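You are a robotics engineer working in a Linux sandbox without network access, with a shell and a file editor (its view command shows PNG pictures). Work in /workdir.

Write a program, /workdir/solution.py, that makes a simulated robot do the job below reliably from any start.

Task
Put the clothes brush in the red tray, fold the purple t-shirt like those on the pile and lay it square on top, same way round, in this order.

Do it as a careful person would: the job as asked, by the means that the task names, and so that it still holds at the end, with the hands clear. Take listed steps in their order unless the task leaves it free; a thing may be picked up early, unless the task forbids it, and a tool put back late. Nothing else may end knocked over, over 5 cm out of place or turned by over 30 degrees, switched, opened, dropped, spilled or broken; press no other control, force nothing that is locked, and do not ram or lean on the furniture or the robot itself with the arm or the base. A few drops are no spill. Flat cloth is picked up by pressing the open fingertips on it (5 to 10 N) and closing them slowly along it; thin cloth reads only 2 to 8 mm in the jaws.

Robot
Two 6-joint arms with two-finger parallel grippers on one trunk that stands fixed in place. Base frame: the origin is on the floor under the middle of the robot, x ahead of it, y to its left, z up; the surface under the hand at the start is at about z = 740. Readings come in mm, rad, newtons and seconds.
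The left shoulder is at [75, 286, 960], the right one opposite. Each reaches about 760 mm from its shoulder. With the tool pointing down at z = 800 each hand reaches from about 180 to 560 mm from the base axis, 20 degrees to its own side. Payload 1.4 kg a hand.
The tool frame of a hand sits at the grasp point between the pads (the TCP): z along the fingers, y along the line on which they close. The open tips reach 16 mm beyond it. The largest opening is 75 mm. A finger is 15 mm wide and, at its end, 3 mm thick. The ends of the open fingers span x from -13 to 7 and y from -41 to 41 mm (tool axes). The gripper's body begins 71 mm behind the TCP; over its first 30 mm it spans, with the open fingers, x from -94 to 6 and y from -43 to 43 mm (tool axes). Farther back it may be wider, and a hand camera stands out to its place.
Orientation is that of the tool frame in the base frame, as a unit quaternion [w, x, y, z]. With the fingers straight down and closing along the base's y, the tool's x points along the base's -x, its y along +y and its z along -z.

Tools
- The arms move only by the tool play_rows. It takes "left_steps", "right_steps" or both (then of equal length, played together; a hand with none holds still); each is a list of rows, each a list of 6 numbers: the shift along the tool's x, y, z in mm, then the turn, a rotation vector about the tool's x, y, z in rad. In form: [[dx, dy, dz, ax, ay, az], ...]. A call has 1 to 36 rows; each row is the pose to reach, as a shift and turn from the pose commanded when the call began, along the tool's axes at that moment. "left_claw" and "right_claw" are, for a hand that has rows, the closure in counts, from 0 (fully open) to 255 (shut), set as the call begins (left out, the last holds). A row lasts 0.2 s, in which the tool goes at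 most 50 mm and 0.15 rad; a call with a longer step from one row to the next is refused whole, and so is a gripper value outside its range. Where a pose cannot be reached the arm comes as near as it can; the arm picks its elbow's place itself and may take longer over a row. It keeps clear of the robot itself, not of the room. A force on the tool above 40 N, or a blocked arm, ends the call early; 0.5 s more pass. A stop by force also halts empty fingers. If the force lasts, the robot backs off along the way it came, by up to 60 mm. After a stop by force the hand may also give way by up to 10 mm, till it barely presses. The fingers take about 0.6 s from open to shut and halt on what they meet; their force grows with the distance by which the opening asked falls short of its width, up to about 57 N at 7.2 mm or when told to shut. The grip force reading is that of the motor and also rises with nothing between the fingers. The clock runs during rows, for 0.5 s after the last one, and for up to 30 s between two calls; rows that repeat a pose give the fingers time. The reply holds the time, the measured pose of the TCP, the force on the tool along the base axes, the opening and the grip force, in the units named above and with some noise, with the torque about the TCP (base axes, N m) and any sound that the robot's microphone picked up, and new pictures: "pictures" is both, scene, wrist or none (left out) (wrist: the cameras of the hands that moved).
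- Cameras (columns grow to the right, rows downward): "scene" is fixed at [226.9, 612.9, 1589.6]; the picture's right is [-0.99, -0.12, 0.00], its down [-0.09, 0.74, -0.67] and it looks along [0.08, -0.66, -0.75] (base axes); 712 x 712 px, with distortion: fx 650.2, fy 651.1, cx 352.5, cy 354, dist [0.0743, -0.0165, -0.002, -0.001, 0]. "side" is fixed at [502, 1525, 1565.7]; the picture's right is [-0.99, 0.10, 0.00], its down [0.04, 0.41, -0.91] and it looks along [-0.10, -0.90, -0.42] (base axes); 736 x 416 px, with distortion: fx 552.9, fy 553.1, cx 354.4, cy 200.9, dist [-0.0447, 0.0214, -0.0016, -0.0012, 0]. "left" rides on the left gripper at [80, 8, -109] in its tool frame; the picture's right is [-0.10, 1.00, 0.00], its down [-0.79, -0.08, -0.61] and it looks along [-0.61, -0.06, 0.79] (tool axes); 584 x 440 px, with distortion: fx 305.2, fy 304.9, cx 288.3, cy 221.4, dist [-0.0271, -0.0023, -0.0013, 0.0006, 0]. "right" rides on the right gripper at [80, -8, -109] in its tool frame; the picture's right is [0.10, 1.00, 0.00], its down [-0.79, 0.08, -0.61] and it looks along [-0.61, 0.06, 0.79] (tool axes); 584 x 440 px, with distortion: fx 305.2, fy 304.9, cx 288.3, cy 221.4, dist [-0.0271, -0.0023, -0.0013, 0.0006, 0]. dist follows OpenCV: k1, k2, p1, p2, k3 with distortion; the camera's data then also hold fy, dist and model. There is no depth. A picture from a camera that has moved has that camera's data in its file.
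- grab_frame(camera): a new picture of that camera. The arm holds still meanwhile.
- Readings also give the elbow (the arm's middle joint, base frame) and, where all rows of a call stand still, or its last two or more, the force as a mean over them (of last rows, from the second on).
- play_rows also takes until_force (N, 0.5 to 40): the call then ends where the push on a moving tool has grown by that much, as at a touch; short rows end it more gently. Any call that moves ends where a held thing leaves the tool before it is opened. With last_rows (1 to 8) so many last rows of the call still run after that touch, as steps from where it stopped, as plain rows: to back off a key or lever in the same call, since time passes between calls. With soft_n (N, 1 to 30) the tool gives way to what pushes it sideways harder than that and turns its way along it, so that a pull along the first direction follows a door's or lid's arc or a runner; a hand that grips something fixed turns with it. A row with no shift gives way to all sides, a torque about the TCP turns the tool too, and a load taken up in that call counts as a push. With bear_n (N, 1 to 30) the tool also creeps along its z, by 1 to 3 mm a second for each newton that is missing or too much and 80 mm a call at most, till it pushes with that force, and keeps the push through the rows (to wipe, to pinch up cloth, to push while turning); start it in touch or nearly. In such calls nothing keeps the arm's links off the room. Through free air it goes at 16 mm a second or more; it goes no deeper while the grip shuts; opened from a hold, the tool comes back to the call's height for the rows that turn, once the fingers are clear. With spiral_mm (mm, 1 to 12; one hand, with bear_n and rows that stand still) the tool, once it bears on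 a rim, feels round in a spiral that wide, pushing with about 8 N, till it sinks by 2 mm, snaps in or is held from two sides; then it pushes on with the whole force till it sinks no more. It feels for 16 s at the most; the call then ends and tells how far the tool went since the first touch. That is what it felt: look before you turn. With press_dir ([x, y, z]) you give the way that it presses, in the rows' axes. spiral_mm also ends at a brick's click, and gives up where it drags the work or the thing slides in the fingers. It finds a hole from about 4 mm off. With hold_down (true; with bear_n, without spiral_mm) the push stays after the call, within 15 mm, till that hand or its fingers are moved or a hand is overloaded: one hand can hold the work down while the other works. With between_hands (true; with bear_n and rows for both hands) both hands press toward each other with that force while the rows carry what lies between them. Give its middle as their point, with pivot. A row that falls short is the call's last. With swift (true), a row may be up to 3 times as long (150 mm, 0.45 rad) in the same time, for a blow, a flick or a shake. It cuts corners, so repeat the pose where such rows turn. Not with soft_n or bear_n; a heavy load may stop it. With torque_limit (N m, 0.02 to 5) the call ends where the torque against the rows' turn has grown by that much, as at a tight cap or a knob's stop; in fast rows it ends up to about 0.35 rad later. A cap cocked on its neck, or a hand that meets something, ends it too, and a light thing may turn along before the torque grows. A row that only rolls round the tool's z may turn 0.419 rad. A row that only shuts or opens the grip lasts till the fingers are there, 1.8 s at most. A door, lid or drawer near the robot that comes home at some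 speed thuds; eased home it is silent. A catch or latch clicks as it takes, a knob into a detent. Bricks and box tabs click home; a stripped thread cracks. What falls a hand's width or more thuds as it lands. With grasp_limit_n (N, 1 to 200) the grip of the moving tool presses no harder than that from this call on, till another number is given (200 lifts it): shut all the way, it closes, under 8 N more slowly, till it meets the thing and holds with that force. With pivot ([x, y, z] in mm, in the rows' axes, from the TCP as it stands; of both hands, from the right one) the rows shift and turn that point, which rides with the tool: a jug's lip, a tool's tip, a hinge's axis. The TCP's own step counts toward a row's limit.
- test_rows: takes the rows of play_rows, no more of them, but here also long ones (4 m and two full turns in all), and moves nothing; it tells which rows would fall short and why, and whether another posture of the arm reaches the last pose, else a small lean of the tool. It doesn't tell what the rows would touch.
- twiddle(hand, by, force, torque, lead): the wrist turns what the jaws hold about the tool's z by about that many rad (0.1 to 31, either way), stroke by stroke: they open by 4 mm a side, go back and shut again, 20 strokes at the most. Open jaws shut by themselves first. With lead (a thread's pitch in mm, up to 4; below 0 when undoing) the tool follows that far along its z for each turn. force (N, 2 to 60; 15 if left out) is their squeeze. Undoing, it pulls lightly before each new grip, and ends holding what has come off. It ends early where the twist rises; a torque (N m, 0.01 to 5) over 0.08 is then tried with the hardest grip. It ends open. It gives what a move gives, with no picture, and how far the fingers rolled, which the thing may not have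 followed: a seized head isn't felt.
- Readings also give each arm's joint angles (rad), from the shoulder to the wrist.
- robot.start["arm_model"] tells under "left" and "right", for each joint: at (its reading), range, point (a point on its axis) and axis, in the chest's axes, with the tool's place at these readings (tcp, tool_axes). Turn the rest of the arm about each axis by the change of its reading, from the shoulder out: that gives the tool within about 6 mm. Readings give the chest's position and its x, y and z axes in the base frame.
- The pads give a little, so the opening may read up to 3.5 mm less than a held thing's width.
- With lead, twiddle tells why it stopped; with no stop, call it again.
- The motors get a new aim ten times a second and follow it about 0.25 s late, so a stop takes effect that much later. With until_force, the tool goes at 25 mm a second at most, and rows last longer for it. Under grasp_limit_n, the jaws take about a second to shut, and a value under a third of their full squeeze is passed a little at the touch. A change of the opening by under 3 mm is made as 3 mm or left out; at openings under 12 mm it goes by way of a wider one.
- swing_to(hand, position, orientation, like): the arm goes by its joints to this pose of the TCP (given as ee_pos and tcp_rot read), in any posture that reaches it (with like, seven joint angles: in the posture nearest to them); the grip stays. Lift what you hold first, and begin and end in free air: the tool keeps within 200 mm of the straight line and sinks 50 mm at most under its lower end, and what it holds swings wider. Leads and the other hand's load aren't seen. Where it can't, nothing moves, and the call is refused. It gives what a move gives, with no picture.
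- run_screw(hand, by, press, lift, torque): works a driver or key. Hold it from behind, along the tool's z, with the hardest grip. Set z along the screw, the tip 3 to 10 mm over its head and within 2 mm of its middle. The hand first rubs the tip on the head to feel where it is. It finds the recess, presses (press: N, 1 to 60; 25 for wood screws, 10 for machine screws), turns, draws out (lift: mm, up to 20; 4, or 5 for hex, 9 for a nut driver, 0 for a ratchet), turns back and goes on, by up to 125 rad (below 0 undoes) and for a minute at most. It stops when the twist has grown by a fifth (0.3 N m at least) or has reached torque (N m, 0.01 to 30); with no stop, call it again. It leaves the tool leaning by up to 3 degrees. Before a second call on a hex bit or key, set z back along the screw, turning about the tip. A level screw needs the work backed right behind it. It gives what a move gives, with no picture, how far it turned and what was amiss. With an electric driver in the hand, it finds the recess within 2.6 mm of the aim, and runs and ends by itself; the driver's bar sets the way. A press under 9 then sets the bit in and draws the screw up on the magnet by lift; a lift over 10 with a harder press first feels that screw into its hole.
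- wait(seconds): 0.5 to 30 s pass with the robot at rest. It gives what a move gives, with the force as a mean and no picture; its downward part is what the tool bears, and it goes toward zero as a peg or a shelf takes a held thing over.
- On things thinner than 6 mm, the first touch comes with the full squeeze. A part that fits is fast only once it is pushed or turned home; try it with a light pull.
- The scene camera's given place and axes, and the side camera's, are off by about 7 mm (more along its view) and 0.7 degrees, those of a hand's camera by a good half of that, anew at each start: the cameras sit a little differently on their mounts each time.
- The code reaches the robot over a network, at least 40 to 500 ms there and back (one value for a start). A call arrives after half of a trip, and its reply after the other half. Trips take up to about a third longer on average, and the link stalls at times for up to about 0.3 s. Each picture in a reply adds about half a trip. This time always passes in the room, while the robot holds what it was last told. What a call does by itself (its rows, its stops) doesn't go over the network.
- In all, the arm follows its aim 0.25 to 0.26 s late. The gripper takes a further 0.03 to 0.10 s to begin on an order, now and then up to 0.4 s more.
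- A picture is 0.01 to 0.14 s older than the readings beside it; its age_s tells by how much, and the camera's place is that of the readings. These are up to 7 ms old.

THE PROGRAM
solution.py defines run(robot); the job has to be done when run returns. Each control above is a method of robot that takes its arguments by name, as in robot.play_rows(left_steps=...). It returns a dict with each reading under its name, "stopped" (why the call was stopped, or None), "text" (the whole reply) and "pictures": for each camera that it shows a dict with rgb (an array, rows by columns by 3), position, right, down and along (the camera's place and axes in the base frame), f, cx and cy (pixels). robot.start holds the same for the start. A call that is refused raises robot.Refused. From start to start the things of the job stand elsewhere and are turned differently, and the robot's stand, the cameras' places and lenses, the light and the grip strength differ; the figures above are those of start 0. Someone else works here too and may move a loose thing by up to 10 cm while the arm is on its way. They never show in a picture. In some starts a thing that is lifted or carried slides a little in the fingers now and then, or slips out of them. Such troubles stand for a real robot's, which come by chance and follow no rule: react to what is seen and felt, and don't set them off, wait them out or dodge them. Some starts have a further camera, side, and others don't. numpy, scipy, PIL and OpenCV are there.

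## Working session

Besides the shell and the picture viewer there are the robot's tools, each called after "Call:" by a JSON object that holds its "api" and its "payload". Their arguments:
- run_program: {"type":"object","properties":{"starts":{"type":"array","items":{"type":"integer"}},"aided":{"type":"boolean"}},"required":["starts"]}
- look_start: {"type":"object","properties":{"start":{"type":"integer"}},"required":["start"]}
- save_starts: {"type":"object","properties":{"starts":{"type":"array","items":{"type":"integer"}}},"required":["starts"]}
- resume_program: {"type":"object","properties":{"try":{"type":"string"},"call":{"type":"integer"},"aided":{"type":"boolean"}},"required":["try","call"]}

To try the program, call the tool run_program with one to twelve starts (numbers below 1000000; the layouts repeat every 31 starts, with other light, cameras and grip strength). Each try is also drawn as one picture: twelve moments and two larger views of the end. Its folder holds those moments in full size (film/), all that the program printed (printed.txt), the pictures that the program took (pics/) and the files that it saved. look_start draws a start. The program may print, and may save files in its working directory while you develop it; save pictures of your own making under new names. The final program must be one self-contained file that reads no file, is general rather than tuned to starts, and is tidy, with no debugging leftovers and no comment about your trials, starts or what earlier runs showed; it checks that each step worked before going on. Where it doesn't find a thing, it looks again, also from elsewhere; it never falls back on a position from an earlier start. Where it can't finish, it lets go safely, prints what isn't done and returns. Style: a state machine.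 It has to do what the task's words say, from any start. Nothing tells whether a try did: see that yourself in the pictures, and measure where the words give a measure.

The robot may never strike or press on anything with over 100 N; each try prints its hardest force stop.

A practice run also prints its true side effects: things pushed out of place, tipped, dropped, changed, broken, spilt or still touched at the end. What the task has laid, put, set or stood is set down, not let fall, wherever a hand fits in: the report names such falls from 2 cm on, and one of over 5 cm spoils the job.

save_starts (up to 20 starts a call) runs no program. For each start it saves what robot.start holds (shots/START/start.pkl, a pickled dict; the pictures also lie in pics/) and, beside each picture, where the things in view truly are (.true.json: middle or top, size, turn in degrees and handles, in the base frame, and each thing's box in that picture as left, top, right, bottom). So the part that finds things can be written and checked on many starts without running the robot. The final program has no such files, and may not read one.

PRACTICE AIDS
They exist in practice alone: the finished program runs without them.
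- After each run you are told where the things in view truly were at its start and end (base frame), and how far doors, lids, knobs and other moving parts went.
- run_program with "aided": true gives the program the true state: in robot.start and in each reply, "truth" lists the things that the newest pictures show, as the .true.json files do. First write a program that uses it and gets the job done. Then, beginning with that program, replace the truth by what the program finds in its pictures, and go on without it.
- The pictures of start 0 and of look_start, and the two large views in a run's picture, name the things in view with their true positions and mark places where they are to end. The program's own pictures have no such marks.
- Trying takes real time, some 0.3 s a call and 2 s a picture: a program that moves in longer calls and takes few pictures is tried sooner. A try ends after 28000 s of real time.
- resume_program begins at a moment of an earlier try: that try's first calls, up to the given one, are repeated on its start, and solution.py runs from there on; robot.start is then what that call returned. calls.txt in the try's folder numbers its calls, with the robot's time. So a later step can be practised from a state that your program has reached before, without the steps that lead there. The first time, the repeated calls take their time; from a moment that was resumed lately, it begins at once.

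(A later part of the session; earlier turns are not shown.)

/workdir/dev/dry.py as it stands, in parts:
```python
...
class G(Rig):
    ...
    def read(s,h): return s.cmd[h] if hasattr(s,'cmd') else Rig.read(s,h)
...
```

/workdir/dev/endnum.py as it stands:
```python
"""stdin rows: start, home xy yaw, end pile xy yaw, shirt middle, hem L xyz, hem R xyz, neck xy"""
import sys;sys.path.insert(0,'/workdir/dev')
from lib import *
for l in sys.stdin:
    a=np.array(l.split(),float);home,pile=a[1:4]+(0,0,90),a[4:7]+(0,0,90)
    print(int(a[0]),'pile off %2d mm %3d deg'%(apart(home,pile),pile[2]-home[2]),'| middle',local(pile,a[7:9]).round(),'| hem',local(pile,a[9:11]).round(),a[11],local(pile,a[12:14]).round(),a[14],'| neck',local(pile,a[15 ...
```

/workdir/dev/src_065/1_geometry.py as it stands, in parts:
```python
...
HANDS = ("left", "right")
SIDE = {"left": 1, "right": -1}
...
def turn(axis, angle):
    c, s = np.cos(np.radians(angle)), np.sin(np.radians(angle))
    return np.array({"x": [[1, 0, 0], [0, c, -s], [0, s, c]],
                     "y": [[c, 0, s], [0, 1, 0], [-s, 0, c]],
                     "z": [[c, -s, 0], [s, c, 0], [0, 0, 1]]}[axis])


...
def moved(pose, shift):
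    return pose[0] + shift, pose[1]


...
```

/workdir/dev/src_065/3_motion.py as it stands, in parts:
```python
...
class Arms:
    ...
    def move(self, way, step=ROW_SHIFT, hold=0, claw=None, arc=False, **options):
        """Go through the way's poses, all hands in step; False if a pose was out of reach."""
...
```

View /workdir/view/a.png

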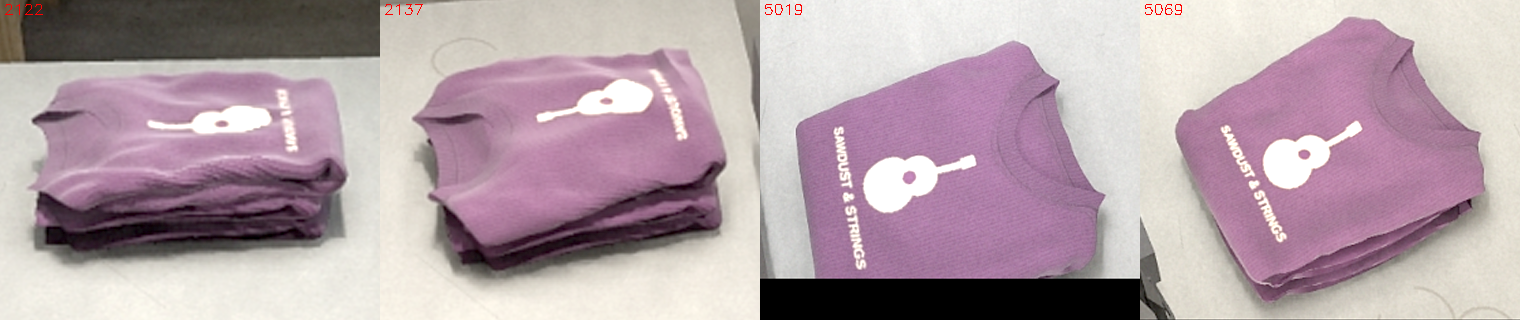

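```bash
cd /workdir; for s in 5019 5069; do echo == $s; grep -n -B4 -A3 "meet the robot" runs/067_start$s/log.txt | cut -c1-330; done; sed -n 1,400p src/5*
```

```text
== 5019
259-    right tip [ 286.2 -276.4  850.5] off [0.9 5.6 2.4] lag [ 0.2 -1.6  1.5] rot [1.8 0.3 0.2] F [3.2, 0.1, 1.8] w 6.5 32.8
260-[72] move<fold_onto_pile<g<<module> rows=4 t=195.6 real=22 stop=None
261-    left tip [ 230.6 -174.3  813.9] off [ 7.4 -9.8  8.9] lag [-3.1  8.9 -9.8] rot [-3.5 -4.9 -3. ] F [2.2, -4.3, 1.0] w 6.2 46.3
262-    right tip [ 238.4 -284.   805.3] off [2.9 3.  1.9] lag [-0.7 -7.2 -0.8] rot [ 3.1 -0.7 -0. ] F [-0.5, 4.2, 0.4] w 6.5 32.2
263:    > left hand out of reach, approached as far as the arm can: row 4 (row 4: the arm would meet the robot's body; short by 3.0 mm and 0.017 rad)
264-[73] grip<fold_onto_pile<g<<module> rows=1 t=196.8 real=11 stop=None
265-    left tip [ 226.5 -162.1  803.7] off [ 3.3  2.4 -1.3] lag [-3.1  8.9 -9.8] rot [-0.6 -3.7 -2.8] F [-0.5, 0.6, 1.1] w 31.3 0.1
266-    right tip [ 236.3 -291.8  802.4] off [ 0.8 -4.8 -0.9] lag [-0.7 -7.2 -0.8] rot [ 0.9  0.1 -0.7] F [-0.3, 0.3, 0.1] w 30.5 0.0
267-[74] move<fold_onto_pile<g<<module> rows=5 t=197.8 real=7 stop=None
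268-    left tip [ 224.6 -158.6  801.4] off [-12.5  -5.6 -98.6] lag [-3.1  8.9 -9.8] rot [ 0.2 -3.2 -2.7] F [0.7, 0.2, 0.2] w 31.3 0.5
269-    right tip [ 228.6 -292.   816.5] off [-22.9   3.5 -81.9] lag [-0.7 -7.2 -0.8] rot [ 0.9  0.7 -1. ] F [1.5, 1.2, -0.9] w 30.5 0.0
270:    > left hand out of reach, approached as far as the arm can: row 1 (row 1: the arm would meet the robot's body; short by 13.0 mm and 0.0 rad)
271-STATE square_shirt 197.8 cpu 6.3
272-[75] move<tuck<square_shirt<g rows=10 t=200.7 real=15 stop=None
273-    left tip [362.7 -54.3 773.8] off [  3.2   7.5 -15.3] lag [-3.1  8.9 -9.8] rot [ 0.4 -2.9 -2.8] F [0.4, 0.1, 0.9] w 44.3 0.1
== 5069
265-    right tip [ 255.8 -288.5  802.5] off [-0.  -3.2 -0.8] lag [-0.4 -4.7 -1.7] rot [-0.  -0.7  2.1] F [-2.0, 0.2, -0.4] w 30.5 0.1
266-[74] move<fold_onto_pile<g<<module> rows=5 t=185.1 real=8 stop=None
267-    left tip [ 241.1 -152.9  802.1] off [-16.1  -6.9 -97.9] lag [-5.6  7.4 -9.3] rot [ 1.1 -4.2 -4.8] F [0.4, -0.2, 0.0] w 30.5 0.3
268-    right tip [ 249.9 -289.1  815.7] off [-21.9   4.7 -82.6] lag [-0.4 -4.7 -1.7] rot [-0.1 -0.3  2. ] F [0.5, 0.1, -2.7] w 30.5 0.0
269:    > left hand out of reach, approached as far as the arm can: row 1 (row 1: the arm would meet the robot's body; short by 14.0 mm and 0.0 rad)
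270-STATE square_shirt 185.1 cpu 6.1
271-[75] move<tuck<square_shirt<g rows=10 t=187.8 real=17 stop=None
272-    left tip [380.6 -50.8 770.6] off [  0.3   7.  -18.5] lag [-5.6  7.4 -9.3] rot [ 0.3 -3.9 -4.9] F [-0.7, 1.0, 1.7] w 44.5 0.0


# ---------------------------------------------------------------- plans for the shirt and the pile

SHOULDER_PINCH, HEM_PINCH = 442.0, 26.0
# By the side folded first, then by side: the crease's distance from the middle at shoulder and hem.
CREASES = {1: {1: (87.0, 72.0), -1: (92.0, 83.0)},
           -1: {1: (87.0, 76.0), -1: (92.0, 87.0)}}
NEAREST_HEM = 184.0
STRIP_MIDDLE = 20.0
FLAP_DRAG = 20.0
SLEEVE_TRACK = ((75, 95), (200, 188), (100, 72), (30, 11), (0, 2))
HEM_TRACK = ((60, 62), (190, 125), (100, 66), (30, 11), (0, 2))
MIDDLE_FOLD, MIDDLE_INSET, MIDDLE_DEPTH, MIDDLE_SPREAD = 241.0, 30.0, 28.0, 10.0
HANGING = 212.0
LAY_INSET, LAY_DRAG, LAY_PITCH, LAY_RISE = 25.0, 10.0, 20.0, 15.0
LAY_LEAN = {"left": 36.0, "right": 20.0}
LAY_TRAIL = {"left": 4.0, "right": 0.0}
NEAREST_WRIST = 192.0
TURNING_RADIUS = 280.0


def far_pose(hand, point, height, least_lean=0):
    """The hand at the shirt's shoulder, leaning outward no more than its reach needs."""
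    for lean in range(least_lean, 80, 2):
        pose = tips_at(point, height, facing(azimuth(hand, point), lean))
        if leeway(hand, pose) > 5:
            return pose
    raise Trouble("the shirt's shoulder is out of reach")


def near_pose(hand, point, height):
    """The hand at the hem, leaning away from the robot and, when high, from the other arm."""
    roll = -SIDE[hand] * np.clip(0.3 * (height - CLOTH), 0, 20)
    return tips_at(point, height, turn("x", roll) @ facing(SIDE[hand] * 17, -14))


def side_fold(shirt, side, middle, crease):
    """The poses to pinch one side's crease, and the ways to lift it and to lay it down.

    Lifted by its crease, the side hangs down; moving outward again lays it under the body.
    The shirt ends with its middle line at y = middle.
    """
    tracks = []
    for u, v, marks in zip((SHOULDER_PINCH, HEM_PINCH), crease, (SLEEVE_TRACK, HEM_TRACK)):
        x, y = at(shirt, u, side * v)
        x, end = max(x, NEAREST_HEM + 24), middle + side * (v - 8)
        tracks.append(np.array([(x, y, 0), (x, y - side * 5, 25)]
                               + [(x, end - side * inward, height) for inward, height in marks]))
    shoulder, hem = tracks
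    gaps = (shoulder - hem) ** 2
    hem[:, 0] = shoulder[:, 0] - np.sqrt(gaps[0].sum() - gaps[:, 1:].sum(1))
    far, near = HANDS[::side]
    poses = {far: [far_pose(far, point, CLOTH + point[2], 36 if point[2] else 0) for point in shoulder],
             near: [near_pose(near, point, CLOTH + point[2]) for point in hem]}
    return ({hand: poses[hand][0] for hand in poses}, {hand: poses[hand][:4] for hand in poses},
            {hand: poses[hand][4:] for hand in poses})


def across(spot, u, half_span, height, pitch=0.0):
    """Both hands side by side on a line across a spot, closing along it."""
    return {hand: tips_at(at(spot, u, SIDE[hand] * half_span), height,
                          turn("z", spot[2]) @ turn("y", -pitch) @ facing(-SIDE[hand] * 90, LAY_LEAN[hand]))
            for hand in HANDS}


def through(*stations):
    """A way through stations that each give a pose for every hand."""
    return {hand: [station[hand] for station in stations] for hand in stations[0]}


def lay_stations(pile, half_span):
    """From hanging over the pile's far edge to lying with the fold on its near edge.

    Close to the robot the hands end more upright, which keeps the wrists off its chest.
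    """
    end = -PILE_LENGTH / 2 + LAY_INSET
    top = end + HANGING + LAY_DRAG
    last_pitch = np.clip((at(pile, end, half_span)[0] - NEAREST_WRIST) / 3.1, 0, LAY_PITCH)
    return [across(pile, u, half_span, PILE_TOP + height, pitch) for u, height, pitch in (
        (top, HANGING + LAY_RISE, 45), (top - 35, HANGING - 10, 42), (end + 50, 65, 25), (end, 20, last_pitch))]


def slip_of(start, end):
    """The angle between the pile's sideways direction and the way that it has to go."""
    return nearest_axis(bearing(end - start) - (start[2] + end[2]) / 2 - 90, 0)


def course(start, end):
    """Spots from start to end for a pile that is steered like a cart: it slides only sideways."""
    swing = end[2] - start[2]
    room = max(0, np.degrees(apart(start, end) / TURNING_RADIUS) - abs(swing)) / 6
    bend = np.clip(slip_of(start, end), -room, room)
    shares = np.linspace(0, 1, 11)
    turns = swing * shares + 6 * bend * shares * (1 - shares)
    steps = [turn("z", angle - swing / 2 - bend)[:2, :2] @ (end - start)[:2] / 10
             for angle in (turns[:-1] + turns[1:]) / 2]
    return start + np.c_[np.cumsum([np.zeros(2)] + steps, axis=0), turns]


def steerable(start, end):
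    return abs(slip_of(start, end)) < 22 and abs(end[2] - start[2]) < np.degrees(apart(start, end) / TURNING_RADIUS)


def laying_leeway(pile):
    stations = lay_stations(pile, STRIP_WIDTH / 2 - MIDDLE_INSET)
    return min(leeway(hand, pose) for station in (stations[0], stations[-1]) for hand, pose in station.items())


def laying_spot(pile, strip):
    """The spot right of the strip, of those the pile can be slid to, that both hands reach best."""
    def merit(spot):
        return (min(laying_leeway(spot), 14) - 0.12 * abs(spot[2] - pile[2]) - 0.01 * slip_of(pile, spot) ** 2
                - 0.5 * max(0, 358 - spot[0]))

    beside = min(at(strip, u, -(STRIP_WIDTH + PILE_WIDTH) / 2 - 28)[1] for u in (50, 320))
    spots = [np.array([x, beside - 2 * abs(heading), heading])
             for x in range(330, 450, 8) for heading in range(-18, 25, 3)]
    return max([pile] + [spot for spot in spots if steerable(pile, spot)], key=merit)


def push_stroke(start, end, leans):
    """The right hand's poses that slide the pile with the flat of its open fingers, lean by lean."""
    side = -np.sign(local(start, end)[1])
    for lean in leans:
        def pose(spot, gap):
            point = at(spot, 0, side * (PILE_WIDTH / 2 + 7 + gap + 31 * np.tan(np.radians(max(lean, 0)))))
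            return tips_at(point, TABLE, facing(spot[2] + side * 90, lean))

        stroke = [pose(start, 30)] + [pose(spot, 0) for spot in course(start, end)] + [pose(end, 30)]
        if min(leeway("right", pose, (0, 70)) for pose in stroke[::3]) > 3:
            return stroke
    raise Trouble("the pile's flank is out of reach")
```

```bash
cd /workdir; python3 dev/endnum.py <<E
5069 336 -396 -85 355 -379 -88 343 -380 439 -310 797 450 -387 789 466 -374
2137 324 -419 -82 323 -403 -85 312 -398 418 -311 783 397 -406 787 436 -396
2122 385 -374 -88 383 -365 -89 372 -366 477 -291 789 481 -397 786 492 -359
5019 310 -350 -91 328 -341 -90 321 -348 436 -344 786 423 -354 795 441 -351
E
```

```text
5069 pile off 25 mm  -3 deg | middle [-12.  -1.] | hem [86. 66.] 797.0 [ 95. -11.] 789.0 | neck [111.   1.]
2137 pile off 16 mm  -3 deg | middle [-11.   6.] | hem [103.  83.] 783.0 [73. -9.] 787.0 | neck [113.  -3.]
2122 pile off  9 mm  -1 deg | middle [-11.  -1.] | hem [95. 72.] 789.0 [ 97. -34.] 786.0 | neck [109.   4.]
5019 pile off 20 mm   1 deg | middle [-7. -7.] | hem [108.  -3.] 786.0 [ 95. -13.] 795.0 | neck [113. -10.]
```

```bash
cd /workdir; cat src/6*
```

```text
# ---------------------------------------------------------------- the job

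HUES = {"brush": WOOD, "tray": RED, "shirt": PURPLE, "pile": PURPLE}
BRUSH_IN_TRAY, SHIRT_ON_PILE = "brush in the tray", "shirt folded and laid square on the pile"
PILE_IN_PLACE = "pile back in its place"
MOST_TROUBLES, MOST_VISITS, MOST_RETURNS = 8, 24, 3
THINNEST = 1.5
TIPPED_BRUSH_SHARE = 0.3
PUSH_HEIGHT = 7.0


class Job:
    """Each state is a method that returns the next state.

    After a mishap (a failed check, a refused call, a plan or fit without a solution) the hands
    let go and the job goes on from the state in self.resume.
    """

    def __init__(self, robot):
        self.robot = robot
        self.mishaps = Trouble, robot.Refused, ValueError
        self.arms = Arms(robot)
        self.correction = np.zeros(6)
        self.view = None
        self.shape = {"brush": BRUSH, "tray": TRAY, "shirt": SHIRT, "pile": PILE}
        self.spot, self.doubted = {}, {}
        self.home = self.destination = None
        self.folded_side, self.strip_width = 0, STRIP_WIDTH
        self.resume = self.calibrate
        self.visits = Counter()
        self.done = {BRUSH_IN_TRAY: False, SHIRT_ON_PILE: False, PILE_IN_PLACE: True}

    # ------------------------------------------------------------ looking

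    def picture(self, camera):
        return self.robot.grab_frame(camera=camera)["pictures"][camera]

    def glance(self):
        return View(self.picture("scene"), self.correction)

    def hand_view(self, hand):
        arms = self.arms
        return hand_camera(self.picture(hand), hand, arms.reading(hand), arms.wrist_error[hand], arms.offset[hand])

    def other_views(self):
        """Views from each hand's camera held over its half of the table, then from the side camera."""
        for hand in HANDS[::-1]:
            for heading in (-15, 15):
                base = np.r_[ARM_BASE[hand], heading]
                self.arms.travel({hand: [(np.r_[at(base, 300), 1040], facing(heading, 15))]}, hold=2)
                yield self.hand_view(hand)
            self.arms.park()
        if "side" in self.robot.start["pictures"]:
            yield View(self.picture("side"), np.zeros(6))

    def locate(self, view, name, need):
        spot = view.find(self.shape[name], HUES[name], need, self.spot.get(name))
        if spot is not None:
            self.spot[name] = spot
        return spot is not None

    def look(self, *names, need=0.5):
        self.arms.park()
        self.view = self.glance()
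        for name in names:
            found = (self.locate(self.view, name, need)
                     or any(self.locate(view, name, 0.6) for view in self.other_views())
                     or name == "brush" and self.locate(self.view, name, TIPPED_BRUSH_SHARE))
            self.arms.park()
            if not found:
                raise Trouble(f"the {name} is not to be seen")

    def believes_alarm(self, name):
        """False if the thing seemed moved before, and a clear look found it in the same spot."""
        doubted, self.doubted[name] = self.doubted.get(name), self.spot[name]
        return doubted is None or apart(doubted, self.spot[name]) > 12

    def has_moved(self, view, name):
        return view.shows_shift(self.view, self.shape[name], HUES[name], self.spot[name]) and self.believes_alarm(name)

    def check_unmoved(self, *names):
        view = self.glance()
        for name in names:
            if self.has_moved(view, name):
                raise Trouble(f"the {name} has been moved")

    def gauge_wrist(self, hand):
        """Find how far the wrist lies from its readings, by how the hand's camera sees the flat shirt."""
        arms = self.arms
        for height in (140, 165):
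            arms.travel({**{other: [arms.parking[other]] for other in HANDS},
                         hand: [hem_viewpoint(hand, self.spot["shirt"], height)]}, hold=1, claw=SHUT)
            error = measure_wrist(self.picture(hand), hand, arms.reading(hand), self.spot["shirt"])
            arms.shift([hand], (0, SIDE[hand] * 95, -45))
            if error is not None:
                arms.wrist_error[hand] = error
                return
            self.look("shirt", need=0.35)

    def touch(self, hand, point):
        """Rest the shut fingertips on the shirt; gives what the camera and the arm make of their place."""
        arms = self.arms
        pose = showing_pose(hand, point, self.view.eye)
        arms.travel({hand: [moved(pose, 75 * UP), moved(pose, 35 * UP)]})
        depth = arms.feel_down(hand, pose)
        view, reached = self.glance(), arms.pose(hand)
        arms.move({hand: [moved(pose, -depth * UP), moved(pose, 80 * UP)]}, step=30)
        return hand, view.picture, view.find_fingertips(moved(reached, depth * UP)), tip_of(reached)

    def calibrate(self):
        """Bring the cameras and the arms' readings into agreement."""
        self.look("shirt", need=0.35)
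        touches = []
        for hand in HANDS:
            self.gauge_wrist(hand)
            tries = (self.touch(hand, at(self.spot["shirt"], u, SIDE[hand] * v))
                     for u, v in ((140, 90), (340, 110), (240, 20), (150, -30)))
            touches += itertools.islice((touch for touch in tries if touch[2] is not None), 2)
        if len(touches) < 2:
            raise Trouble("the camera does not show the fingertips")
        self.correction, offsets = reconcile(touches)
        for hand in HANDS:
            self.arms.offset[hand][:2] += offsets[hand]
        return self.find_brush

    # ------------------------------------------------------------ the brush

    def centred_on_brush(self, hand, pose):
        """The grasp, moved across the brush to where the hand's own camera sees it."""
        brush = self.spot["brush"]
        seen = self.hand_view(hand).find(BRUSH, WOOD, 0.5, brush)
        if seen is None:
            return pose
        if apart(seen, brush) > 45:
            if self.believes_alarm("brush"):
                raise Trouble("the brush has been moved")
            return pose
        seen[2] = nearest_axis(seen[2], brush[2])
        aside = local(brush, pose[0])[1] - local(seen, pose[0])[1]
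        return moved(pose, turn("z", seen[2]) @ (0, aside, 0))

    def take_brush(self, hand, pose):
        """Grasp the brush; gives the height of the grasp."""
        arms = self.arms
        arms.travel({hand: [drawn_back(hand, pose), moved(pose, 50 * UP)]}, claw=OPEN)
        arms.allow_for_lag([hand], (1, 1, 0.5))
        self.check_unmoved("brush")
        pose = self.centred_on_brush(hand, pose)
        arms.move({hand: [moved(pose, 40 * UP), pose]}, step=14)
        if arms.miss(hand)[2] < -14:
            raise Trouble("a finger came down on the brush")
        arms.settle(hand, pose[1][:, 1], 4)
        arms.grip([hand], SHUT, grasp_limit_n=200)
        self.check_brush_held(hand)
        return arms.pose(hand)[0][2]

    def check_brush_held(self, hand):
        if not 30 < self.arms.opening(hand) < 52:
            raise Trouble("the brush is not in the hand")

    def set_brush_down(self, hand, pose):
        arms = self.arms
        self.check_brush_held(hand)
        arms.allow_for_lag([hand], (1, 1, 0))
        arms.lag[hand][2] = 0
        arms.move({hand: [moved(pose, -4 * UP)]}, step=12)
        arms.grip([hand], claw_for(62))
        arms.shift([hand], 130 * UP, step=30)

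    def find_brush(self):
        self.resume = self.find_brush
        self.look("brush", "tray", "pile", "shirt")
        brush = self.spot["brush"]
        self.done[BRUSH_IN_TRAY] = lies_in(self.spot["tray"], brush)
        if self.done[BRUSH_IN_TRAY]:
            return self.find_flat_shirt
        if upright_grasp(brush):
            return self.brush_to_tray
        return self.pass_brush if leaning_grasp(brush, self.spot["pile"]) else self.turn_brush

    def turn_brush(self):
        """Pull a brush that lies crosswise and too far out round toward the robot."""
        arms = self.arms
        stroke = hook_stroke(self.spot["brush"], self.spot["pile"])
        if stroke is None:
            raise Trouble("the brush is out of reach")
        start, end = stroke
        arms.travel({"right": [drawn_back("right", start), moved(start, 45 * UP)]}, claw=SHUT)
        arms.allow_for_lag(["right"], (1, 1, 0.5))
        self.check_unmoved("brush")
        arms.move({"right": [start]}, step=15)
        arms.move({"right": [end]}, step=10)
        arms.move({"right": [moved(between(end, start, 0.15), 40 * UP), drawn_back("right", end)]}, step=25)
        return self.find_brush

    def pass_brush(self):
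        """The right hand brings the brush to where the left one reaches it."""
        arms, pile = self.arms, self.spot["pile"]
        pose, lean = leaning_grasp(self.spot["brush"], pile)
        end = relay_pose(self.spot["shirt"], lean)
        height = self.take_brush("right", pose)
        inward = turn("z", azimuth("right", pose[0])) @ (-16, 0, 0)
        path = [around("right", moved(pose, inward), end, share) for share in np.linspace(0, 1, 12)]
        low = all(hand_clear(moved(p, 35 * UP), pile) and not over_pile(pile, p[0], 75) for p in path)
        lift = (35 if low else 62) * UP
        arms.shift(["right"], inward + lift, step=15)
        arms.allow_for_lag(["right"], (0, 0, 1))
        arms.move({"right": [moved(end, lift)]}, step=30, arc=True)
        self.set_brush_down("right", (np.r_[end[0][:2], height + CLOTH - TABLE], end[1]))
        return self.find_brush

    def brush_to_tray(self):
        arms = self.arms
        height = self.take_brush("left", upright_grasp(self.spot["brush"]))
        arms.shift(["left"], 42 * UP, step=15)
        for _ in range(3):
            tray = self.spot["tray"]
            end = np.r_[tray[:2], height + TRAY_FLOOR - CLOTH], facing(nearest_axis(tray[2], azimuth("left", tray)))
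            arms.allow_for_lag(["left"], (0, 0, 1))
            arms.move({"left": [moved(end, 40 * UP)]}, step=30, arc=True)
            if not self.has_moved(self.glance(), "tray"):
                self.set_brush_down("left", end)
                return self.find_brush
            arms.shift(["left"], 90 * UP)
            self.look("tray")
            arms.travel({"left": [moved(end, 130 * UP)]})
        raise Trouble("the tray does not stay in one place")

    # ------------------------------------------------------------ the shirt

    def pinch(self, poses, approach, opening, depth, watched=("shirt",)):
        """Press the open fingertips on the cloth and close them along it, harder if it is missed."""
        arms, hands = self.arms, list(poses)
        poses = {hand: arms.levelled(hand, pose, depth) for hand, pose in poses.items()}
        arms.travel({hand: [approach[hand], moved(pose, 55 * UP), moved(pose, 30 * UP), moved(pose, 18 * UP)]
                     for hand, pose in poses.items()}, claw=claw_for(opening))
        self.check_unmoved(*watched)
        for extra in (0, 7, 14):
            arms.move({hand: [poses[hand], pressed(hand, poses[hand], depth + extra)] for hand in hands}, step=12)
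            arms.grip(hands, SHUT, grasp_limit_n=40)
            hands = [hand for hand in hands if arms.opening(hand) < THINNEST]
            if not hands:
                return
            arms.grip(hands, claw_for(20))
            arms.move({hand: [poses[hand], moved(poses[hand], 22 * UP)] for hand in hands}, step=12)
            arms.grip(hands, claw_for(opening))
        raise Trouble("the cloth was not pinched up")

    def check_cloth_held(self):
        if min(self.arms.opening(hand) for hand in HANDS) < THINNEST:
            raise Trouble("the shirt has slipped from a hand")

    def find_flat_shirt(self):
        self.resume = self.find_flat_shirt
        self.look("shirt")
        if self.folded_side:
            self.spot["shirt"] = self.view.measure_open_side(self.spot["shirt"], -self.folded_side)
            return self.fold_side
        return self.draw_shirt if self.spot["shirt"][0] > NEAREST_HEM + 22 else self.fold_side

    def draw_shirt(self):
        """Pull a shirt whose shoulders lie too far out toward the robot by its hem."""
        arms, shirt = self.arms, self.spot["shirt"]
        points = {hand: at(shirt, HEM_PINCH, SIDE[hand] * 130) for hand in HANDS}
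        poses = {hand: near_pose(hand, points[hand], CLOTH) for hand in HANDS}
        self.pinch(poses, {hand: moved(poses[hand], (40, 0, 130)) for hand in HANDS}, 46, 18)
        pull = np.array([NEAREST_HEM + 4 - shirt[0], 0, 0])
        arms.move({hand: [moved(poses[hand], 10 * UP), moved(poses[hand], pull + 5 * UP)] for hand in HANDS}, step=15)
        self.check_cloth_held()
        arms.grip(HANDS, claw_for(46))
        arms.shift(HANDS, (30, 0, 130), step=30)
        return self.find_flat_shirt

    def fold_side(self):
        """Fold one side under, shifting the shirt so that the strip ends between the arms."""
        arms, shirt = self.arms, self.spot["shirt"]
        lies = at(shirt, NECK / 2)[1]
        side = -self.folded_side or (1 if lies < STRIP_MIDDLE + 15 else -1)
        wanted = STRIP_MIDDLE + (0 if self.folded_side else side * (FLAP_DRAG + 8))
        middle = side * max(side * wanted, side * lies + FLAP_DRAG + 8)
        pinch, lift, lay = side_fold(shirt, side, middle, CREASES[self.folded_side or side][side])
        far, near = HANDS[::side]
        aside = {far: (np.array([480.0, side * 320, 900]), facing(0, 25)),
                 near: (np.array([290.0, -side * 120, 890]), facing(0))}
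        self.pinch(pinch, aside, 46, 18)
        arms.move(lift, step=35, hold=1)
        self.check_cloth_held()
        arms.move(lay, step=25)
        self.check_cloth_held()
        arms.grip(HANDS, claw_for(46))
        arms.travel({hand: [moved(arms.goal[hand], (10, -side * 20, 60) if hand == near else 65 * UP), aside[hand]]
                     for hand in HANDS})
        self.spot["shirt"] = np.array([shirt[0], wanted, 0])
        self.shape["shirt"] = STRIP if self.folded_side else ONE_SIDE_FOLDED[side]
        self.folded_side = side
        return self.find_strip if self.shape["shirt"] is STRIP else self.find_flat_shirt

    def find_strip(self):
        self.resume = self.find_strip
        self.look("shirt", "pile")
        self.spot["shirt"], self.strip_width = self.view.measure_strip(self.spot["shirt"])
        pile = self.spot["pile"]
        if laying_leeway(pile) > (8 if self.home is None else 2):
            return self.fold_onto_pile
        self.destination = laying_spot(pile, self.spot["shirt"])
        if apart(pile, self.destination) > 20:
            return self.fetch_pile
        if laying_leeway(pile) < -4:
            raise Trouble("the pile cannot be brought in reach of both hands")
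        return self.fold_onto_pile

    def push_pile(self, end, leans):
        arms = self.arms
        stroke = [arms.levelled("right", pose, 0) for pose in push_stroke(self.spot["pile"], end, leans)]
        arms.travel({"right": [drawn_back("right", moved(stroke[0], 30 * UP)), moved(stroke[0], 70 * UP)]}, claw=OPEN)
        arms.allow_for_lag(["right"], (1, 1, 0))
        self.check_unmoved("pile")
        height = -arms.feel_down("right", stroke[0])
        if height > 20:
            raise Trouble("the fingers came down on the pile")
        behind, *stroke, clear = [moved(pose, (height + PUSH_HEIGHT) * UP) for pose in stroke]
        arms.move({"right": [moved(behind, 12 * UP), behind]})
        if self.home is None:
            self.home = self.spot["pile"]
        self.done[PILE_IN_PLACE] = False
        arms.move({"right": stroke}, step=18)
        arms.settle("right", turn("z", end[2])[:, 1], 5)
        arms.move({"right": [clear, moved(clear, 65 * UP), drawn_back("right", moved(clear, 45 * UP))]}, step=40)
        self.spot["pile"] = end

    def fetch_pile(self):
        """Only the right hand reaches the pile's place: slide the pile to where both do."""
        self.push_pile(self.destination, (0, 8, 16, 22))
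        return self.find_strip

    def fold_onto_pile(self):
        """Lift the strip by its middle, so that it hangs double, and lay it on the pile collar up."""
        arms, pile, strip = self.arms, self.spot["pile"], self.spot["shirt"]
        middle = np.r_[at(strip, MIDDLE_FOLD), strip[2]]
        poses = across(middle, 0, self.strip_width / 2 - MIDDLE_INSET, CLOTH + 4)
        self.pinch(poses, across(middle, 10, 150, CLOTH + 140), 75, MIDDLE_DEPTH, ("shirt", "pile"))
        half_span = self.strip_width / 2 - MIDDLE_INSET + MIDDLE_SPREAD
        over, touching, low, laid = lay_stations(pile, half_span)
        hanging = HANGING + LAY_RISE
        arms.move(through(poses, across(middle, 0, half_span, CLOTH + 30),
                          across(middle, 10, half_span, CLOTH + 0.6 * hanging, 22),
                          across(middle, 25, half_span, PILE_TOP + hanging + 10, 42)), step=35)
        self.check_cloth_held()
        arms.allow_for_lag(HANDS, (0, 0, 1))
        arms.move(through(over), step=30, hold=1)
        arms.allow_for_lag(HANDS, (0.7, 0.7, 0.8))
        arms.shift(HANDS, 0, hold=2)
        self.check_cloth_held()
        for hand in HANDS:
            arms.lag[hand] = 0.3 * arms.lag[hand] - LAY_TRAIL[hand] * UP
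        arms.move(through(touching, low), step=22)
        arms.allow_for_lag(HANDS)
        arms.move(through(laid), step=20)
        self.check_cloth_held()
        self.shape["pile"], self.resume = STACK, self.check_stack
        arms.grip(HANDS, claw_for(31))
        axes = turn("z", pile[2])
        arms.move({hand: [moved(laid[hand], axes @ (-8, 0, 32)), moved(laid[hand], axes @ (15, SIDE[hand] * 10, 95))]
                   for hand in HANDS}, step=25)
        return self.square_shirt

    def tuck(self, u, half_span, opening):
        """Nudge both flanks of the laid shirt inward with the sides of the fingers."""
        arms = self.arms
        above, beside, flush = (across(self.spot["pile"], u, span, PILE_TOP + height)
                                for span, height in ((150, 75), (150, 4), (half_span, 4)))
        arms.move(through(above, beside), step=30, claw=claw_for(opening))
        arms.allow_for_lag(HANDS)
        arms.move(through(flush), step=10, hold=1)
        arms.move(through(beside, above), step=25)

    def square_shirt(self):
        """Bring the shirt's flanks flush with the pile's, and pat its creases flat."""
        arms, pile = self.arms, self.spot["pile"]
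        self.tuck(49, 97, 44)
        for u in (-66, 38):
            above, resting = (across(pile, u, 74, PILE_TOP + height) for height in (62, 4))
            arms.move(through(above), step=30)
            arms.move(through(resting, resting, above), step=15)
        self.tuck(74, 101, 26)
        arms.move(through(across(pile, -60, 95, PILE_TOP + 100)))
        arms.travel({"left": [(np.array([300.0, 100, 930]), facing(-50, 15))],
                     "right": [(np.array([320.0, -380, 930]), facing(20, 10))]})
        return self.check_stack

    def check_stack(self):
        """See that no cloth sticks out from the pile, and that the pile stands where it stood."""
        self.resume = self.check_stack
        self.look("pile")
        pile = self.spot["pile"]
        self.done[SHIRT_ON_PILE] = self.shape["pile"] is STACK and self.view.overhang(STACK, pile) < 28
        if self.home is None:
            return self.check_tray
        self.done[PILE_IN_PLACE] = apart(pile, self.home) < 40 and abs(pile[2] - self.home[2]) < 20
        if abs(local(pile, self.home)[1]) > 25 and self.visits[self.return_pile] < MOST_RETURNS:
            return self.return_pile
        return self.check_tray

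    def return_pile(self):
        pile = self.spot["pile"]
        ahead, aside = local(pile, self.home)
        straight = np.r_[at(pile, np.clip(ahead, -0.3 * abs(aside), 0.3 * abs(aside)), aside), pile[2]]
        self.push_pile(self.home if abs(slip_of(pile, self.home)) < 35 else straight, (-15, -8, 0, 8, 16))
        return self.check_stack

    def check_tray(self):
        """See that the brush still lies in the tray."""
        self.resume = self.check_tray
        self.look("brush", "tray")
        self.done[BRUSH_IN_TRAY] = lies_in(self.spot["tray"], self.spot["brush"])
        return None

    # ------------------------------------------------------------ running

    def set_down(self):
        """Lower whatever the hands hold until it rests."""
        arms, way = self.arms, {}
        for hand in HANDS:
            if arms.claw[hand] == SHUT and arms.opening(hand) > THINNEST:
                pose = arms.pose(hand)
                on_pile = "pile" in self.spot and over_pile(self.spot["pile"], pose[0], 10)
                way[hand] = [moved(pose, min(0, (PILE_TOP if on_pile else TABLE) + 14 - tip_of(pose)[2]) * UP)]
        if way:
            arms.move(way, step=20)

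    def open_hands(self):
        for hand in HANDS:
            if self.arms.claw[hand] == SHUT:
                self.arms.grip([hand], claw_for(self.arms.opening(hand) + 22))

    def rise(self):
        low = {hand: self.arms.pose(hand) for hand in HANDS if self.arms.pose(hand)[0][2] < 880}
        if low:
            self.arms.move({hand: [moved(pose, 35 * UP), drawn_back(hand, moved(pose, 25 * UP))]
                            for hand, pose in low.items()}, step=30)

    def let_go(self):
        """Set down what is held, open the hands and take them clear."""
        for step in (self.set_down, self.open_hands, self.rise, self.arms.park):
            try:
                step()
            except self.mishaps as trouble:
                print(f"while letting go: {trouble}")

    def run(self):
        state, troubles = self.calibrate, Counter()
        while state is not None:
            try:
                self.visits[state] += 1
                if self.visits[state] > MOST_VISITS:
                    troubles[self.resume] = MOST_TROUBLES
                    raise Trouble("this step has been tried too often")
                state = state()
            except self.mishaps as trouble:
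                print(f"{state.__name__}: {trouble}")
                self.let_go()
                troubles[self.resume] += 1
                if troubles[self.resume] <= MOST_TROUBLES:
                    state = self.resume
                elif self.home is not None and self.resume not in (self.check_stack, self.check_tray):
                    state = self.check_stack
                else:
                    state = None
        undone = [step for step, done in self.done.items() if not done]
        print("Not done: " + "; ".join(undone) if undone else "Done.")


def run(robot):
    Job(robot).run()
```

```bash
cd /workdir; cat src/3*; sed -n 255,300p runs/067_start5069/log.txt | cut -c1-200
```

```text
# ---------------------------------------------------------------- motion

OPEN, SHUT = 0, 255
ROW_SHIFT, ROW_TURN, ROWS_PER_CALL = 49.0, 0.147, 36


def claw_for(opening):
    return int(np.clip(round((75 - opening) * 255 / 75), OPEN, SHUT))


def parking_pose(hand, eye):
    """A pose out to the hand's own side that hides the least of the table from the camera."""
    table = np.array([(x, y, TABLE) for x in range(190, 780, 50) for y in range(-600, 500, 50)])
    poses = [(np.r_[at(np.r_[ARM_BASE[hand], SIDE[hand] * heading], radius), 920], facing(SIDE[hand] * heading, 10))
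             for heading, radius in ((85, 270), (100, 270), (115, 400), (130, 420))]
    return min(poses, key=lambda pose: np.sum(sight_clearance(eye, table, hand, pose) < 0))


def drawn_back(hand, pose):
    """A pose above the given one and nearer to the arm's base, to come in from."""
    return moved(pose, turn("z", azimuth(hand, pose[0])) @ (-35, 0, 105))


def pressed(hand, pose, depth):
    """The aim that presses the fingertips straight down at a pose, though the soft arm gives way outward."""
    give = 0.33 * turn("z", azimuth(hand, pose[0]))[:2, 0] + 0.38 * pose[1][:2, 2]
    return moved(pose, -depth * np.r_[give, 1])


def between(start, end, share):
    rotation = Rotation.from_matrix(start[1].T @ end[1]).as_rotvec() * share
    return start[0] + (end[0] - start[0]) * share, start[1] @ Rotation.from_rotvec(rotation).as_matrix()


def around(hand, start, end, share):
    """Like between, but on an arc round the arm's base."""
    base = np.r_[ARM_BASE[hand], 0]
    angles = [azimuth(hand, pose[0]) for pose in (start, end)]
    ends = [(turn("z", -a) @ (p - base), turn("z", -a) @ r) for a, (p, r) in zip(angles, (start, end))]
    position, rotation = between(*ends, share)
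    swing = turn("z", angles[0] + (angles[1] - angles[0]) * share)
    return base + swing @ position, swing @ rotation


def strides(start, end, step):
    angle = np.arccos(np.clip((np.trace(start[1].T @ end[1]) - 1) / 2, -1, 1))
    return max(np.linalg.norm(end[0] - start[0]) / step, angle / ROW_TURN)


class Arms:
    """Takes the hands through poses. A way maps each moving hand to a list of poses.

    A hand's goal is where it should truly be; its aim is what the motors were last told.
    """

    def __init__(self, robot):
        self.robot = robot
        self.reply = robot.start
        self.offset = {hand: np.zeros(3) for hand in HANDS}
        self.wrist_error = {hand: np.zeros(3) for hand in HANDS}
        self.aim = {hand: self.reading(hand) for hand in HANDS}
        self.goal = dict(self.aim)
        self.lag = {hand: np.zeros(3) for hand in HANDS}
        self.claw = {hand: OPEN for hand in HANDS}
        self.astray = set()
        eye = np.asarray(robot.start["pictures"]["scene"]["position"])
        self.parking = {hand: parking_pose(hand, eye) for hand in HANDS}

    def reading(self, hand):
        w, x, y, z = self.reply[hand + "_tcp_rot"]
        return np.array(self.reply[hand + "_ee_pos"]), Rotation.from_quat([x, y, z, w]).as_matrix()

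    def error(self, hand, pose):
        return tip_error(hand, pose, self.wrist_error[hand]) + self.offset[hand]

    def pose(self, hand):
        """The reading, moved and twisted to where the fingers truly are."""
        position, rotation = reading = self.reading(hand)
        return position + self.error(hand, reading), rotation @ turn("z", np.degrees(self.wrist_error[hand][2]))

    def as_read(self, hand, pose):
        """The reading that belongs to a true pose; the twist is left out near the end of the arm's range."""
        shifted = moved(pose, -self.error(hand, pose))
        twisted = shifted[0], pose[1] @ turn("z", -np.degrees(self.wrist_error[hand][2]))
        return twisted if leeway(hand, twisted) > min(2, leeway(hand, shifted) - 1) else shifted

    def levelled(self, hand, pose, depth):
        """The pose turned about the finger ends so that both bear alike, pressed down by a depth."""
        error = wrist_axes(hand, pose)[:, :2] @ (self.wrist_error[hand][:2] - (np.radians(0.05 * depth), 0))
        axis = np.cross(pose[1][:, 1], UP)
        rotation = Rotation.from_rotvec(-axis * (axis @ error)).as_matrix() @ pose[1]
        return tip_of(pose) - rotation @ TIP, rotation

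    def opening(self, hand):
        return self.reply[hand + "_gripper_width"]

    def miss(self, hand):
        return tip_of(self.goal[hand]) - tip_of(self.pose(hand))

    def steps(self, way):
        """Rows for play_rows: shifts and turns from the commanded pose, in its axes."""
        rows = {}
        for hand, poses in way.items():
            origin, axes = self.aim[hand]
            rows[hand + "_steps"] = [np.r_[axes.T @ (p - origin), Rotation.from_matrix(axes.T @ r).as_rotvec()]
                                     .tolist() for p, r in poses]
        return rows

    def play(self, way, claw=None, **options):
        if claw is not None:
            options.update({hand + "_claw": claw for hand in way})
            self.claw.update({hand: claw for hand in way})
        self.reply = self.robot.play_rows(**self.steps(way), **options)
        short = re.search(r"out of reach[^(]*\(row (\d+):.*short by ([\d.]+) mm", self.reply["text"])
        for hand, poses in way.items():
            self.aim[hand] = poses[int(short[1]) - 1 if short else -1]
            if self.reply["stopped"] or short and float(short[2]) > 15:
                self.aim[hand] = self.reading(hand)
        if self.reply["stopped"] or short:
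            self.astray.update(way)
        if self.reply["stopped"]:
            raise Trouble(f"the move was stopped: {self.reply['stopped']}")
        return not short

    def move(self, way, step=ROW_SHIFT, hold=0, claw=None, arc=False, **options):
        """Go through the way's poses, all hands in step; False if a pose was out of reach."""
        rows = {hand: [self.aim[hand]] for hand in way}
        for poses in zip(*way.values()):
            legs = {hand: (rows[hand][-1], self.as_read(hand, moved(pose, self.lag[hand])))
                    for hand, pose in zip(way, poses)}
            count = max(1, int(np.ceil(max(strides(*leg, step) for leg in legs.values()))))
            while True:
                shares = np.arange(1, count + 1) / count
                new = {hand: [around(hand, *leg, s) if arc else between(*leg, s) for s in shares]
                       for hand, leg in legs.items()}
                excess = max(strides(a, b, step) for hand in way
                             for a, b in zip([rows[hand][-1]] + new[hand], new[hand]))
                if excess <= 1.001:
                    break
                count += 1
            for hand in way:
                rows[hand] += new[hand]
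        rows = {hand: poses[1:] + poses[-1:] * hold for hand, poses in rows.items()}
        self.goal.update({hand: poses[-1] for hand, poses in way.items()})
        total = len(next(iter(rows.values())))
        return all(self.play({hand: poses[first:first + ROWS_PER_CALL] for hand, poses in rows.items()},
                             claw, **options) for first in range(0, total, ROWS_PER_CALL))

    def travel(self, way, **options):
        """A long move through free air."""
        for hand in way:
            self.lag[hand] = np.zeros(3)
        return self.move(way, arc=True, **options)

    def shift(self, hands, shift, **options):
        return self.move({hand: [moved(self.goal[hand], shift)] for hand in hands}, **options)

    def allow_for_lag(self, hands, share=(1, 1, 1)):
        """The soft joints rest off their aim: from now on, aim beyond by as much."""
        for hand in hands:
            self.lag[hand] = np.clip(self.lag[hand] + self.miss(hand) * share, -25, 25)

    def settle(self, hand, direction, tolerance):
        """Make up what the hand lacks of its goal along a direction."""
        lack = self.miss(hand) @ direction
        if abs(lack) > tolerance:
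            self.lag[hand] = self.lag[hand] + lack * direction
            self.shift([hand], 0)

    def feel_down(self, hand, pose):
        """Lower the fingertips until they rest; gives how far below the pose that is."""
        for depth in (2, 14, 26):
            self.move({hand: [pressed(hand, pose, depth)]}, step=12)
            if self.miss(hand)[2] < -8.5:
                break
        return pose[0][2] - self.pose(hand)[0][2]

    def grip(self, hands, claw, **options):
        self.play({hand: [self.aim[hand]] for hand in hands}, claw, **options)

    def park(self, hands=HANDS):
        """Take the hands out of the camera's way; there, a lost command is set anew."""
        way = {hand: [self.parking[hand]] for hand in hands if apart(self.pose(hand)[0], self.parking[hand][0]) > 45}
        if way:
            self.travel(way)
        for hand in sorted(self.astray.intersection(hands)):
            position, rotation = self.parking[hand]
            x, y, z, w = Rotation.from_matrix(rotation).as_quat()
            self.reply = self.robot.swing_to(hand=hand, position=position.tolist(), orientation=[w, x, y, z])
            self.aim[hand] = self.goal[hand] = self.parking[hand]
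            self.astray.discard(hand)
    left tip [ 463.4 -138.9 1015.4] off [-0.8 -3.2  4.5] lag [2.3 2.5 3.2] rot [ 2.7 -2.8 -4.3] F [0.2, -1.3, 0.4] w 6.4 40.9
    right tip [ 474.  -260.9 1011.2] off [-2.8  2.8  1.5] lag [ 2.1 -3.9  3.9] rot [-0.1  0.5  1.9] F [-0.1, 1.7, -0.4] w 6.4 41.4
[71] move<fold_onto_pile<g<<module> rows=12 t=181.7 real=27 stop=None
    left tip [ 299.3 -159.1  856. ] off [ 6.2 -6.7  6.3] lag [ 0.7  0.8 -3. ] rot [ 0.4 -4.3 -4.9] F [1.3, -3.3, 2.0] w 6.4 41.8
    right tip [ 306.7 -277.   851.1] off [1.1 3.5 2.9] lag [ 0.6 -1.2  1.2] rot [ 0.6 -0.7  2.4] F [3.0, 1.5, 1.0] w 6.4 41.5
[72] move<fold_onto_pile<g<<module> rows=4 t=183.2 real=18 stop=None
    left tip [ 245.3 -165.2  811.5] off [ 2.  -7.9  6.6] lag [-5.6  7.4 -9.3] rot [-1.7 -5.3 -4.8] F [0.9, -2.4, 0.5] w 6.4 41.5
    right tip [ 257.9 -283.1  804.2] off [2.  2.2 0.9] lag [-0.4 -4.7 -1.7] rot [ 1.4 -1.1  2.3] F [-0.4, 2.7, 0.3] w 6.4 42.0
[73] grip<fold_onto_pile<g<<module> rows=1 t=184.2 real=12 stop=None
    left tip [ 242.6 -155.3  803.7] off [-0.7  2.1 -1.2] lag [-5.6  7.4 -9.3] rot [ 0.3 -4.6 -4.8] F [-0.5, -0.8, 0.2] w 30.5 0.1
    right tip [ 255.8 -288.5  802.5] off [-0.  -3.2 -0.8] lag [-0.4 -4.7 -1.7] rot [-0.  -0.7  2.1] F [-2.0, 0.2, -0.4] w 30.5 0.1
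[74] move<fold_onto_pile<g<<module> rows=5 t=185.1 real=8 stop=None
    left tip [ 241.1 -152.9  802.1] off [-16.1  -6.9 -97.9] lag [-5.6  7.4 -9.3] rot [ 1.1 -4.2 -4.8] F [0.4, -0.2, 0.0] w 30.5 0.3
    right tip [ 249.9 -289.1  815.7] off [-21.9   4.7 -82.6] lag [-0.4 -4.7 -1.7] rot [-0.1 -0.3  2. ] F [0.5, 0.1, -2.7] w 30.5 0.0
    > left hand out of reach, approached as far as the arm can: row 1 (row 1: the arm would meet the robot's body; short by 14.0 mm and 0.0 rad)
STATE square_shirt 185.1 cpu 6.1
[75] move<tuck<square_shirt<g rows=10 t=187.8 real=17 stop=None
    left tip [380.6 -50.8 770.6] off [  0.3   7.  -18.5] lag [-5.6  7.4 -9.3] rot [ 0.3 -3.9 -4.9] F [-0.7, 1.0, 1.7] w 44.5 0.0
    right tip [ 410.3 -360.3  788.8] off [ 0.7 -3.9  1.4] lag [-0.4 -4.7 -1.7] rot [ 0.4 -1.1  2. ] F [-1.6, 0.2, 2.1] w 44.5 0.1
[76] move<tuck<square_shirt<g rows=8 t=190.1 real=15 stop=None
    left tip [ 385.  -107.3  787.3] off [-0.4  3.2 -1.8] lag [-5.9  0.4  9.2] rot [ 0.1 -3.6 -4.9] F [-0.6, 1.8, 0.0] w 44.5 0.2
    right tip [ 402.2 -307.   783.3] off [-2.1 -3.3 -4.1] lag [-1.2 -0.7 -3.1] rot [ 0.1 -0.4  1.9] F [1.9, -0.5, 0.1] w 44.5 0.0
[77] move<tuck<square_shirt<g rows=6 t=191.9 real=13 stop=None
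    left tip [376.2 -55.9 851.4] off [-4.   1.9 -8.7] lag [-5.9  0.4  9.2] rot [ 0.7 -3.2 -5. ] F [-2.3, 1.6, -1.0] w 44.5 0.0
    right tip [ 406.6 -355.9  851.7] off [-2.9  0.5 -6.7] lag [-1.2 -0.7 -3.1] rot [ 0.4 -0.3  1.9] F [-0.5, -0.3, -1.7] w 44.5 0.1
[78] move<square_shirt<g<square_shirt rows=5 t=193.6 real=2 stop=None
    left tip [ 271.9 -141.7  843.7] off [-1.3  2.9 -3.4] lag [-5.9  0.4  9.2] rot [ 0.5 -3.3 -5. ] F [0.4, -1.5, -1.2] w 44.5 0.1
    right tip [ 288.4 -294.9  842.9] off [ 0.7 -2.9 -2.5] lag [-1.2 -0.7 -3.1] rot [ 0.1 -0.6  1.9] F [2.1, -1.5, 0.5] w 44.5 0.1
[79] move<square_shirt<g<square_shirt rows=9 t=196.1 real=14 stop=None
    left tip [ 271.6 -142.7  838.7] off [-1.7  2.  -8.4] lag [-5.9  0.4  9.2] rot [ 0.6 -3.2 -5. ] F [-0.9, 1.3, -1.0] w 44.5 0.0
    right tip [ 285.6 -292.8  840.6] off [-2.1 -0.8 -4.8] lag [-1.2 -0.7 -3.1] rot [ 0.1 -0.2  1.8] F [-1.3, -0.5, -1.4] w 44.5 0.1
[80] move<square_shirt<g<square_shirt rows=4 t=197.6 real=2 stop=None
    left tip [ 375.9 -132.9  844.5] off [-0.8  1.6 -2.6] lag [-5.9  0.4  9.2] rot [ 0.3 -3.7 -4.9] F [-4.3, 4.1, 0.1] w 44.5 0.0
    right tip [ 388.8 -284.4  842.9] off [-2.3 -2.5 -2.5] lag [-1.2 -0.7 -3.1] rot [-0.  -0.8  1.9] F [-4.1, 0.0, -0.7] w 44.5 0.0
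[81] move<square_shirt<g<square_shirt rows=9 t=200.1 real=16 stop=None
    left tip [ 375.5 -131.4  838.5] off [-1.2  3.2 -8.6] lag [-5.9  0.4  9.2] rot [ 0.7 -3.3 -4.8] F [-0.2, -0.6, -0.6] w 44.5 0.0
    right tip [ 388.3 -283.6  838.7] off [-2.9 -1.7 -6.7] lag [-1.2 -0.7 -3.1] rot [-0.  -0.2  1.8] F [-0.6, -0.2, -1.2] w 44.5 0.1
[82] move<tuck<square_shirt<g rows=6 t=201.9 real=3 stop=None
    left tip [404.4 -54.8 789.3] off [-0.7  0.6  0.2] lag [-5.9  0.4  9.2] rot [ 0.5 -4.1 -4.8] F [-1.6, 0.9, 1.0] w 25.5 0.0
    right tip [ 435.2 -354.7  786.9] off [ 0.8 -0.7 -0.5] lag [-1.2 -0.7 -3.1] rot [ 0.2 -0.9  1.8] F [-0.3, 1.0, 0.3] w 25.5 0.2
[83] move<tuck<square_shirt<g rows=7 t=204.0 real=11 stop=None
    left tip [ 410.5 -101.8  786.5] off [ 0.6  2.4 -2.6] lag [-5.2 -0.2  9. ] rot [ 0.2 -3.8 -4.9] F [-3.1, 3.3, 1.3] w 25.5 0.0
    right tip [ 427.5 -307.4  782.8] off [-2.2 -2.2 -4.6] lag [-1.9 -0.  -2.7] rot [-0.  -0.3  1.8] F [1.8, 0.3, -0.7] w 25.5 0.0
[84] move<tuck<square_shirt<g rows=5 t=205.7 real=8 stop=None
    left tip [403.8 -54.  851.2] off [-1.4  1.3 -9. ] lag [-5.2 -0.2  9. ] rot [ 0.9 -3.4 -4.9] F [-0.9, 0.5, -1.5] w 25.5 0.0
    right tip [ 430.4 -353.2  851.9] off [-4.   0.7 -6.5] lag [-1.9 -0.  -2.7] rot [ 0.3 -0.2  1.9] F [2.0, -1.0, -0.4] w 25.5 0.0
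```

```bash
cd /workdir; python3 - <<'E'
p='src/6_job.py'
s=open(p).read()
old='''        axes = turn("z", pile[2])
        arms.move({hand: [moved(laid[hand], axes @ (-8, 0, 32)), moved(laid[hand], axes @ (15, SIDE[hand] * 10, 95))]
                   for hand in HANDS}, step=25)
        return self.square_shirt
'''
new='''        axes = turn("z", pile[2])
        for ahead in (-8, 24):
            if arms.move({hand: [moved(laid[hand], axes @ (ahead, 0, 32)),
                                 moved(laid[hand], axes @ (ahead + 23, SIDE[hand] * 10, 95))]
                          for hand in HANDS}, step=25):
                break
        return self.square_shirt
'''
assert s.count(old)==1
open(p,'w').write(s.replace(old,new))
E
dev/build.sh exp039; timeout 500 python3 dev/fake.py 2>&1 | grep -v "^t \|Done\.$" | tail
```

```text
1456 solution.py
      pass_brush right not clear [ 576. -342.  815.] pile [ 452. -374.   14.]
```

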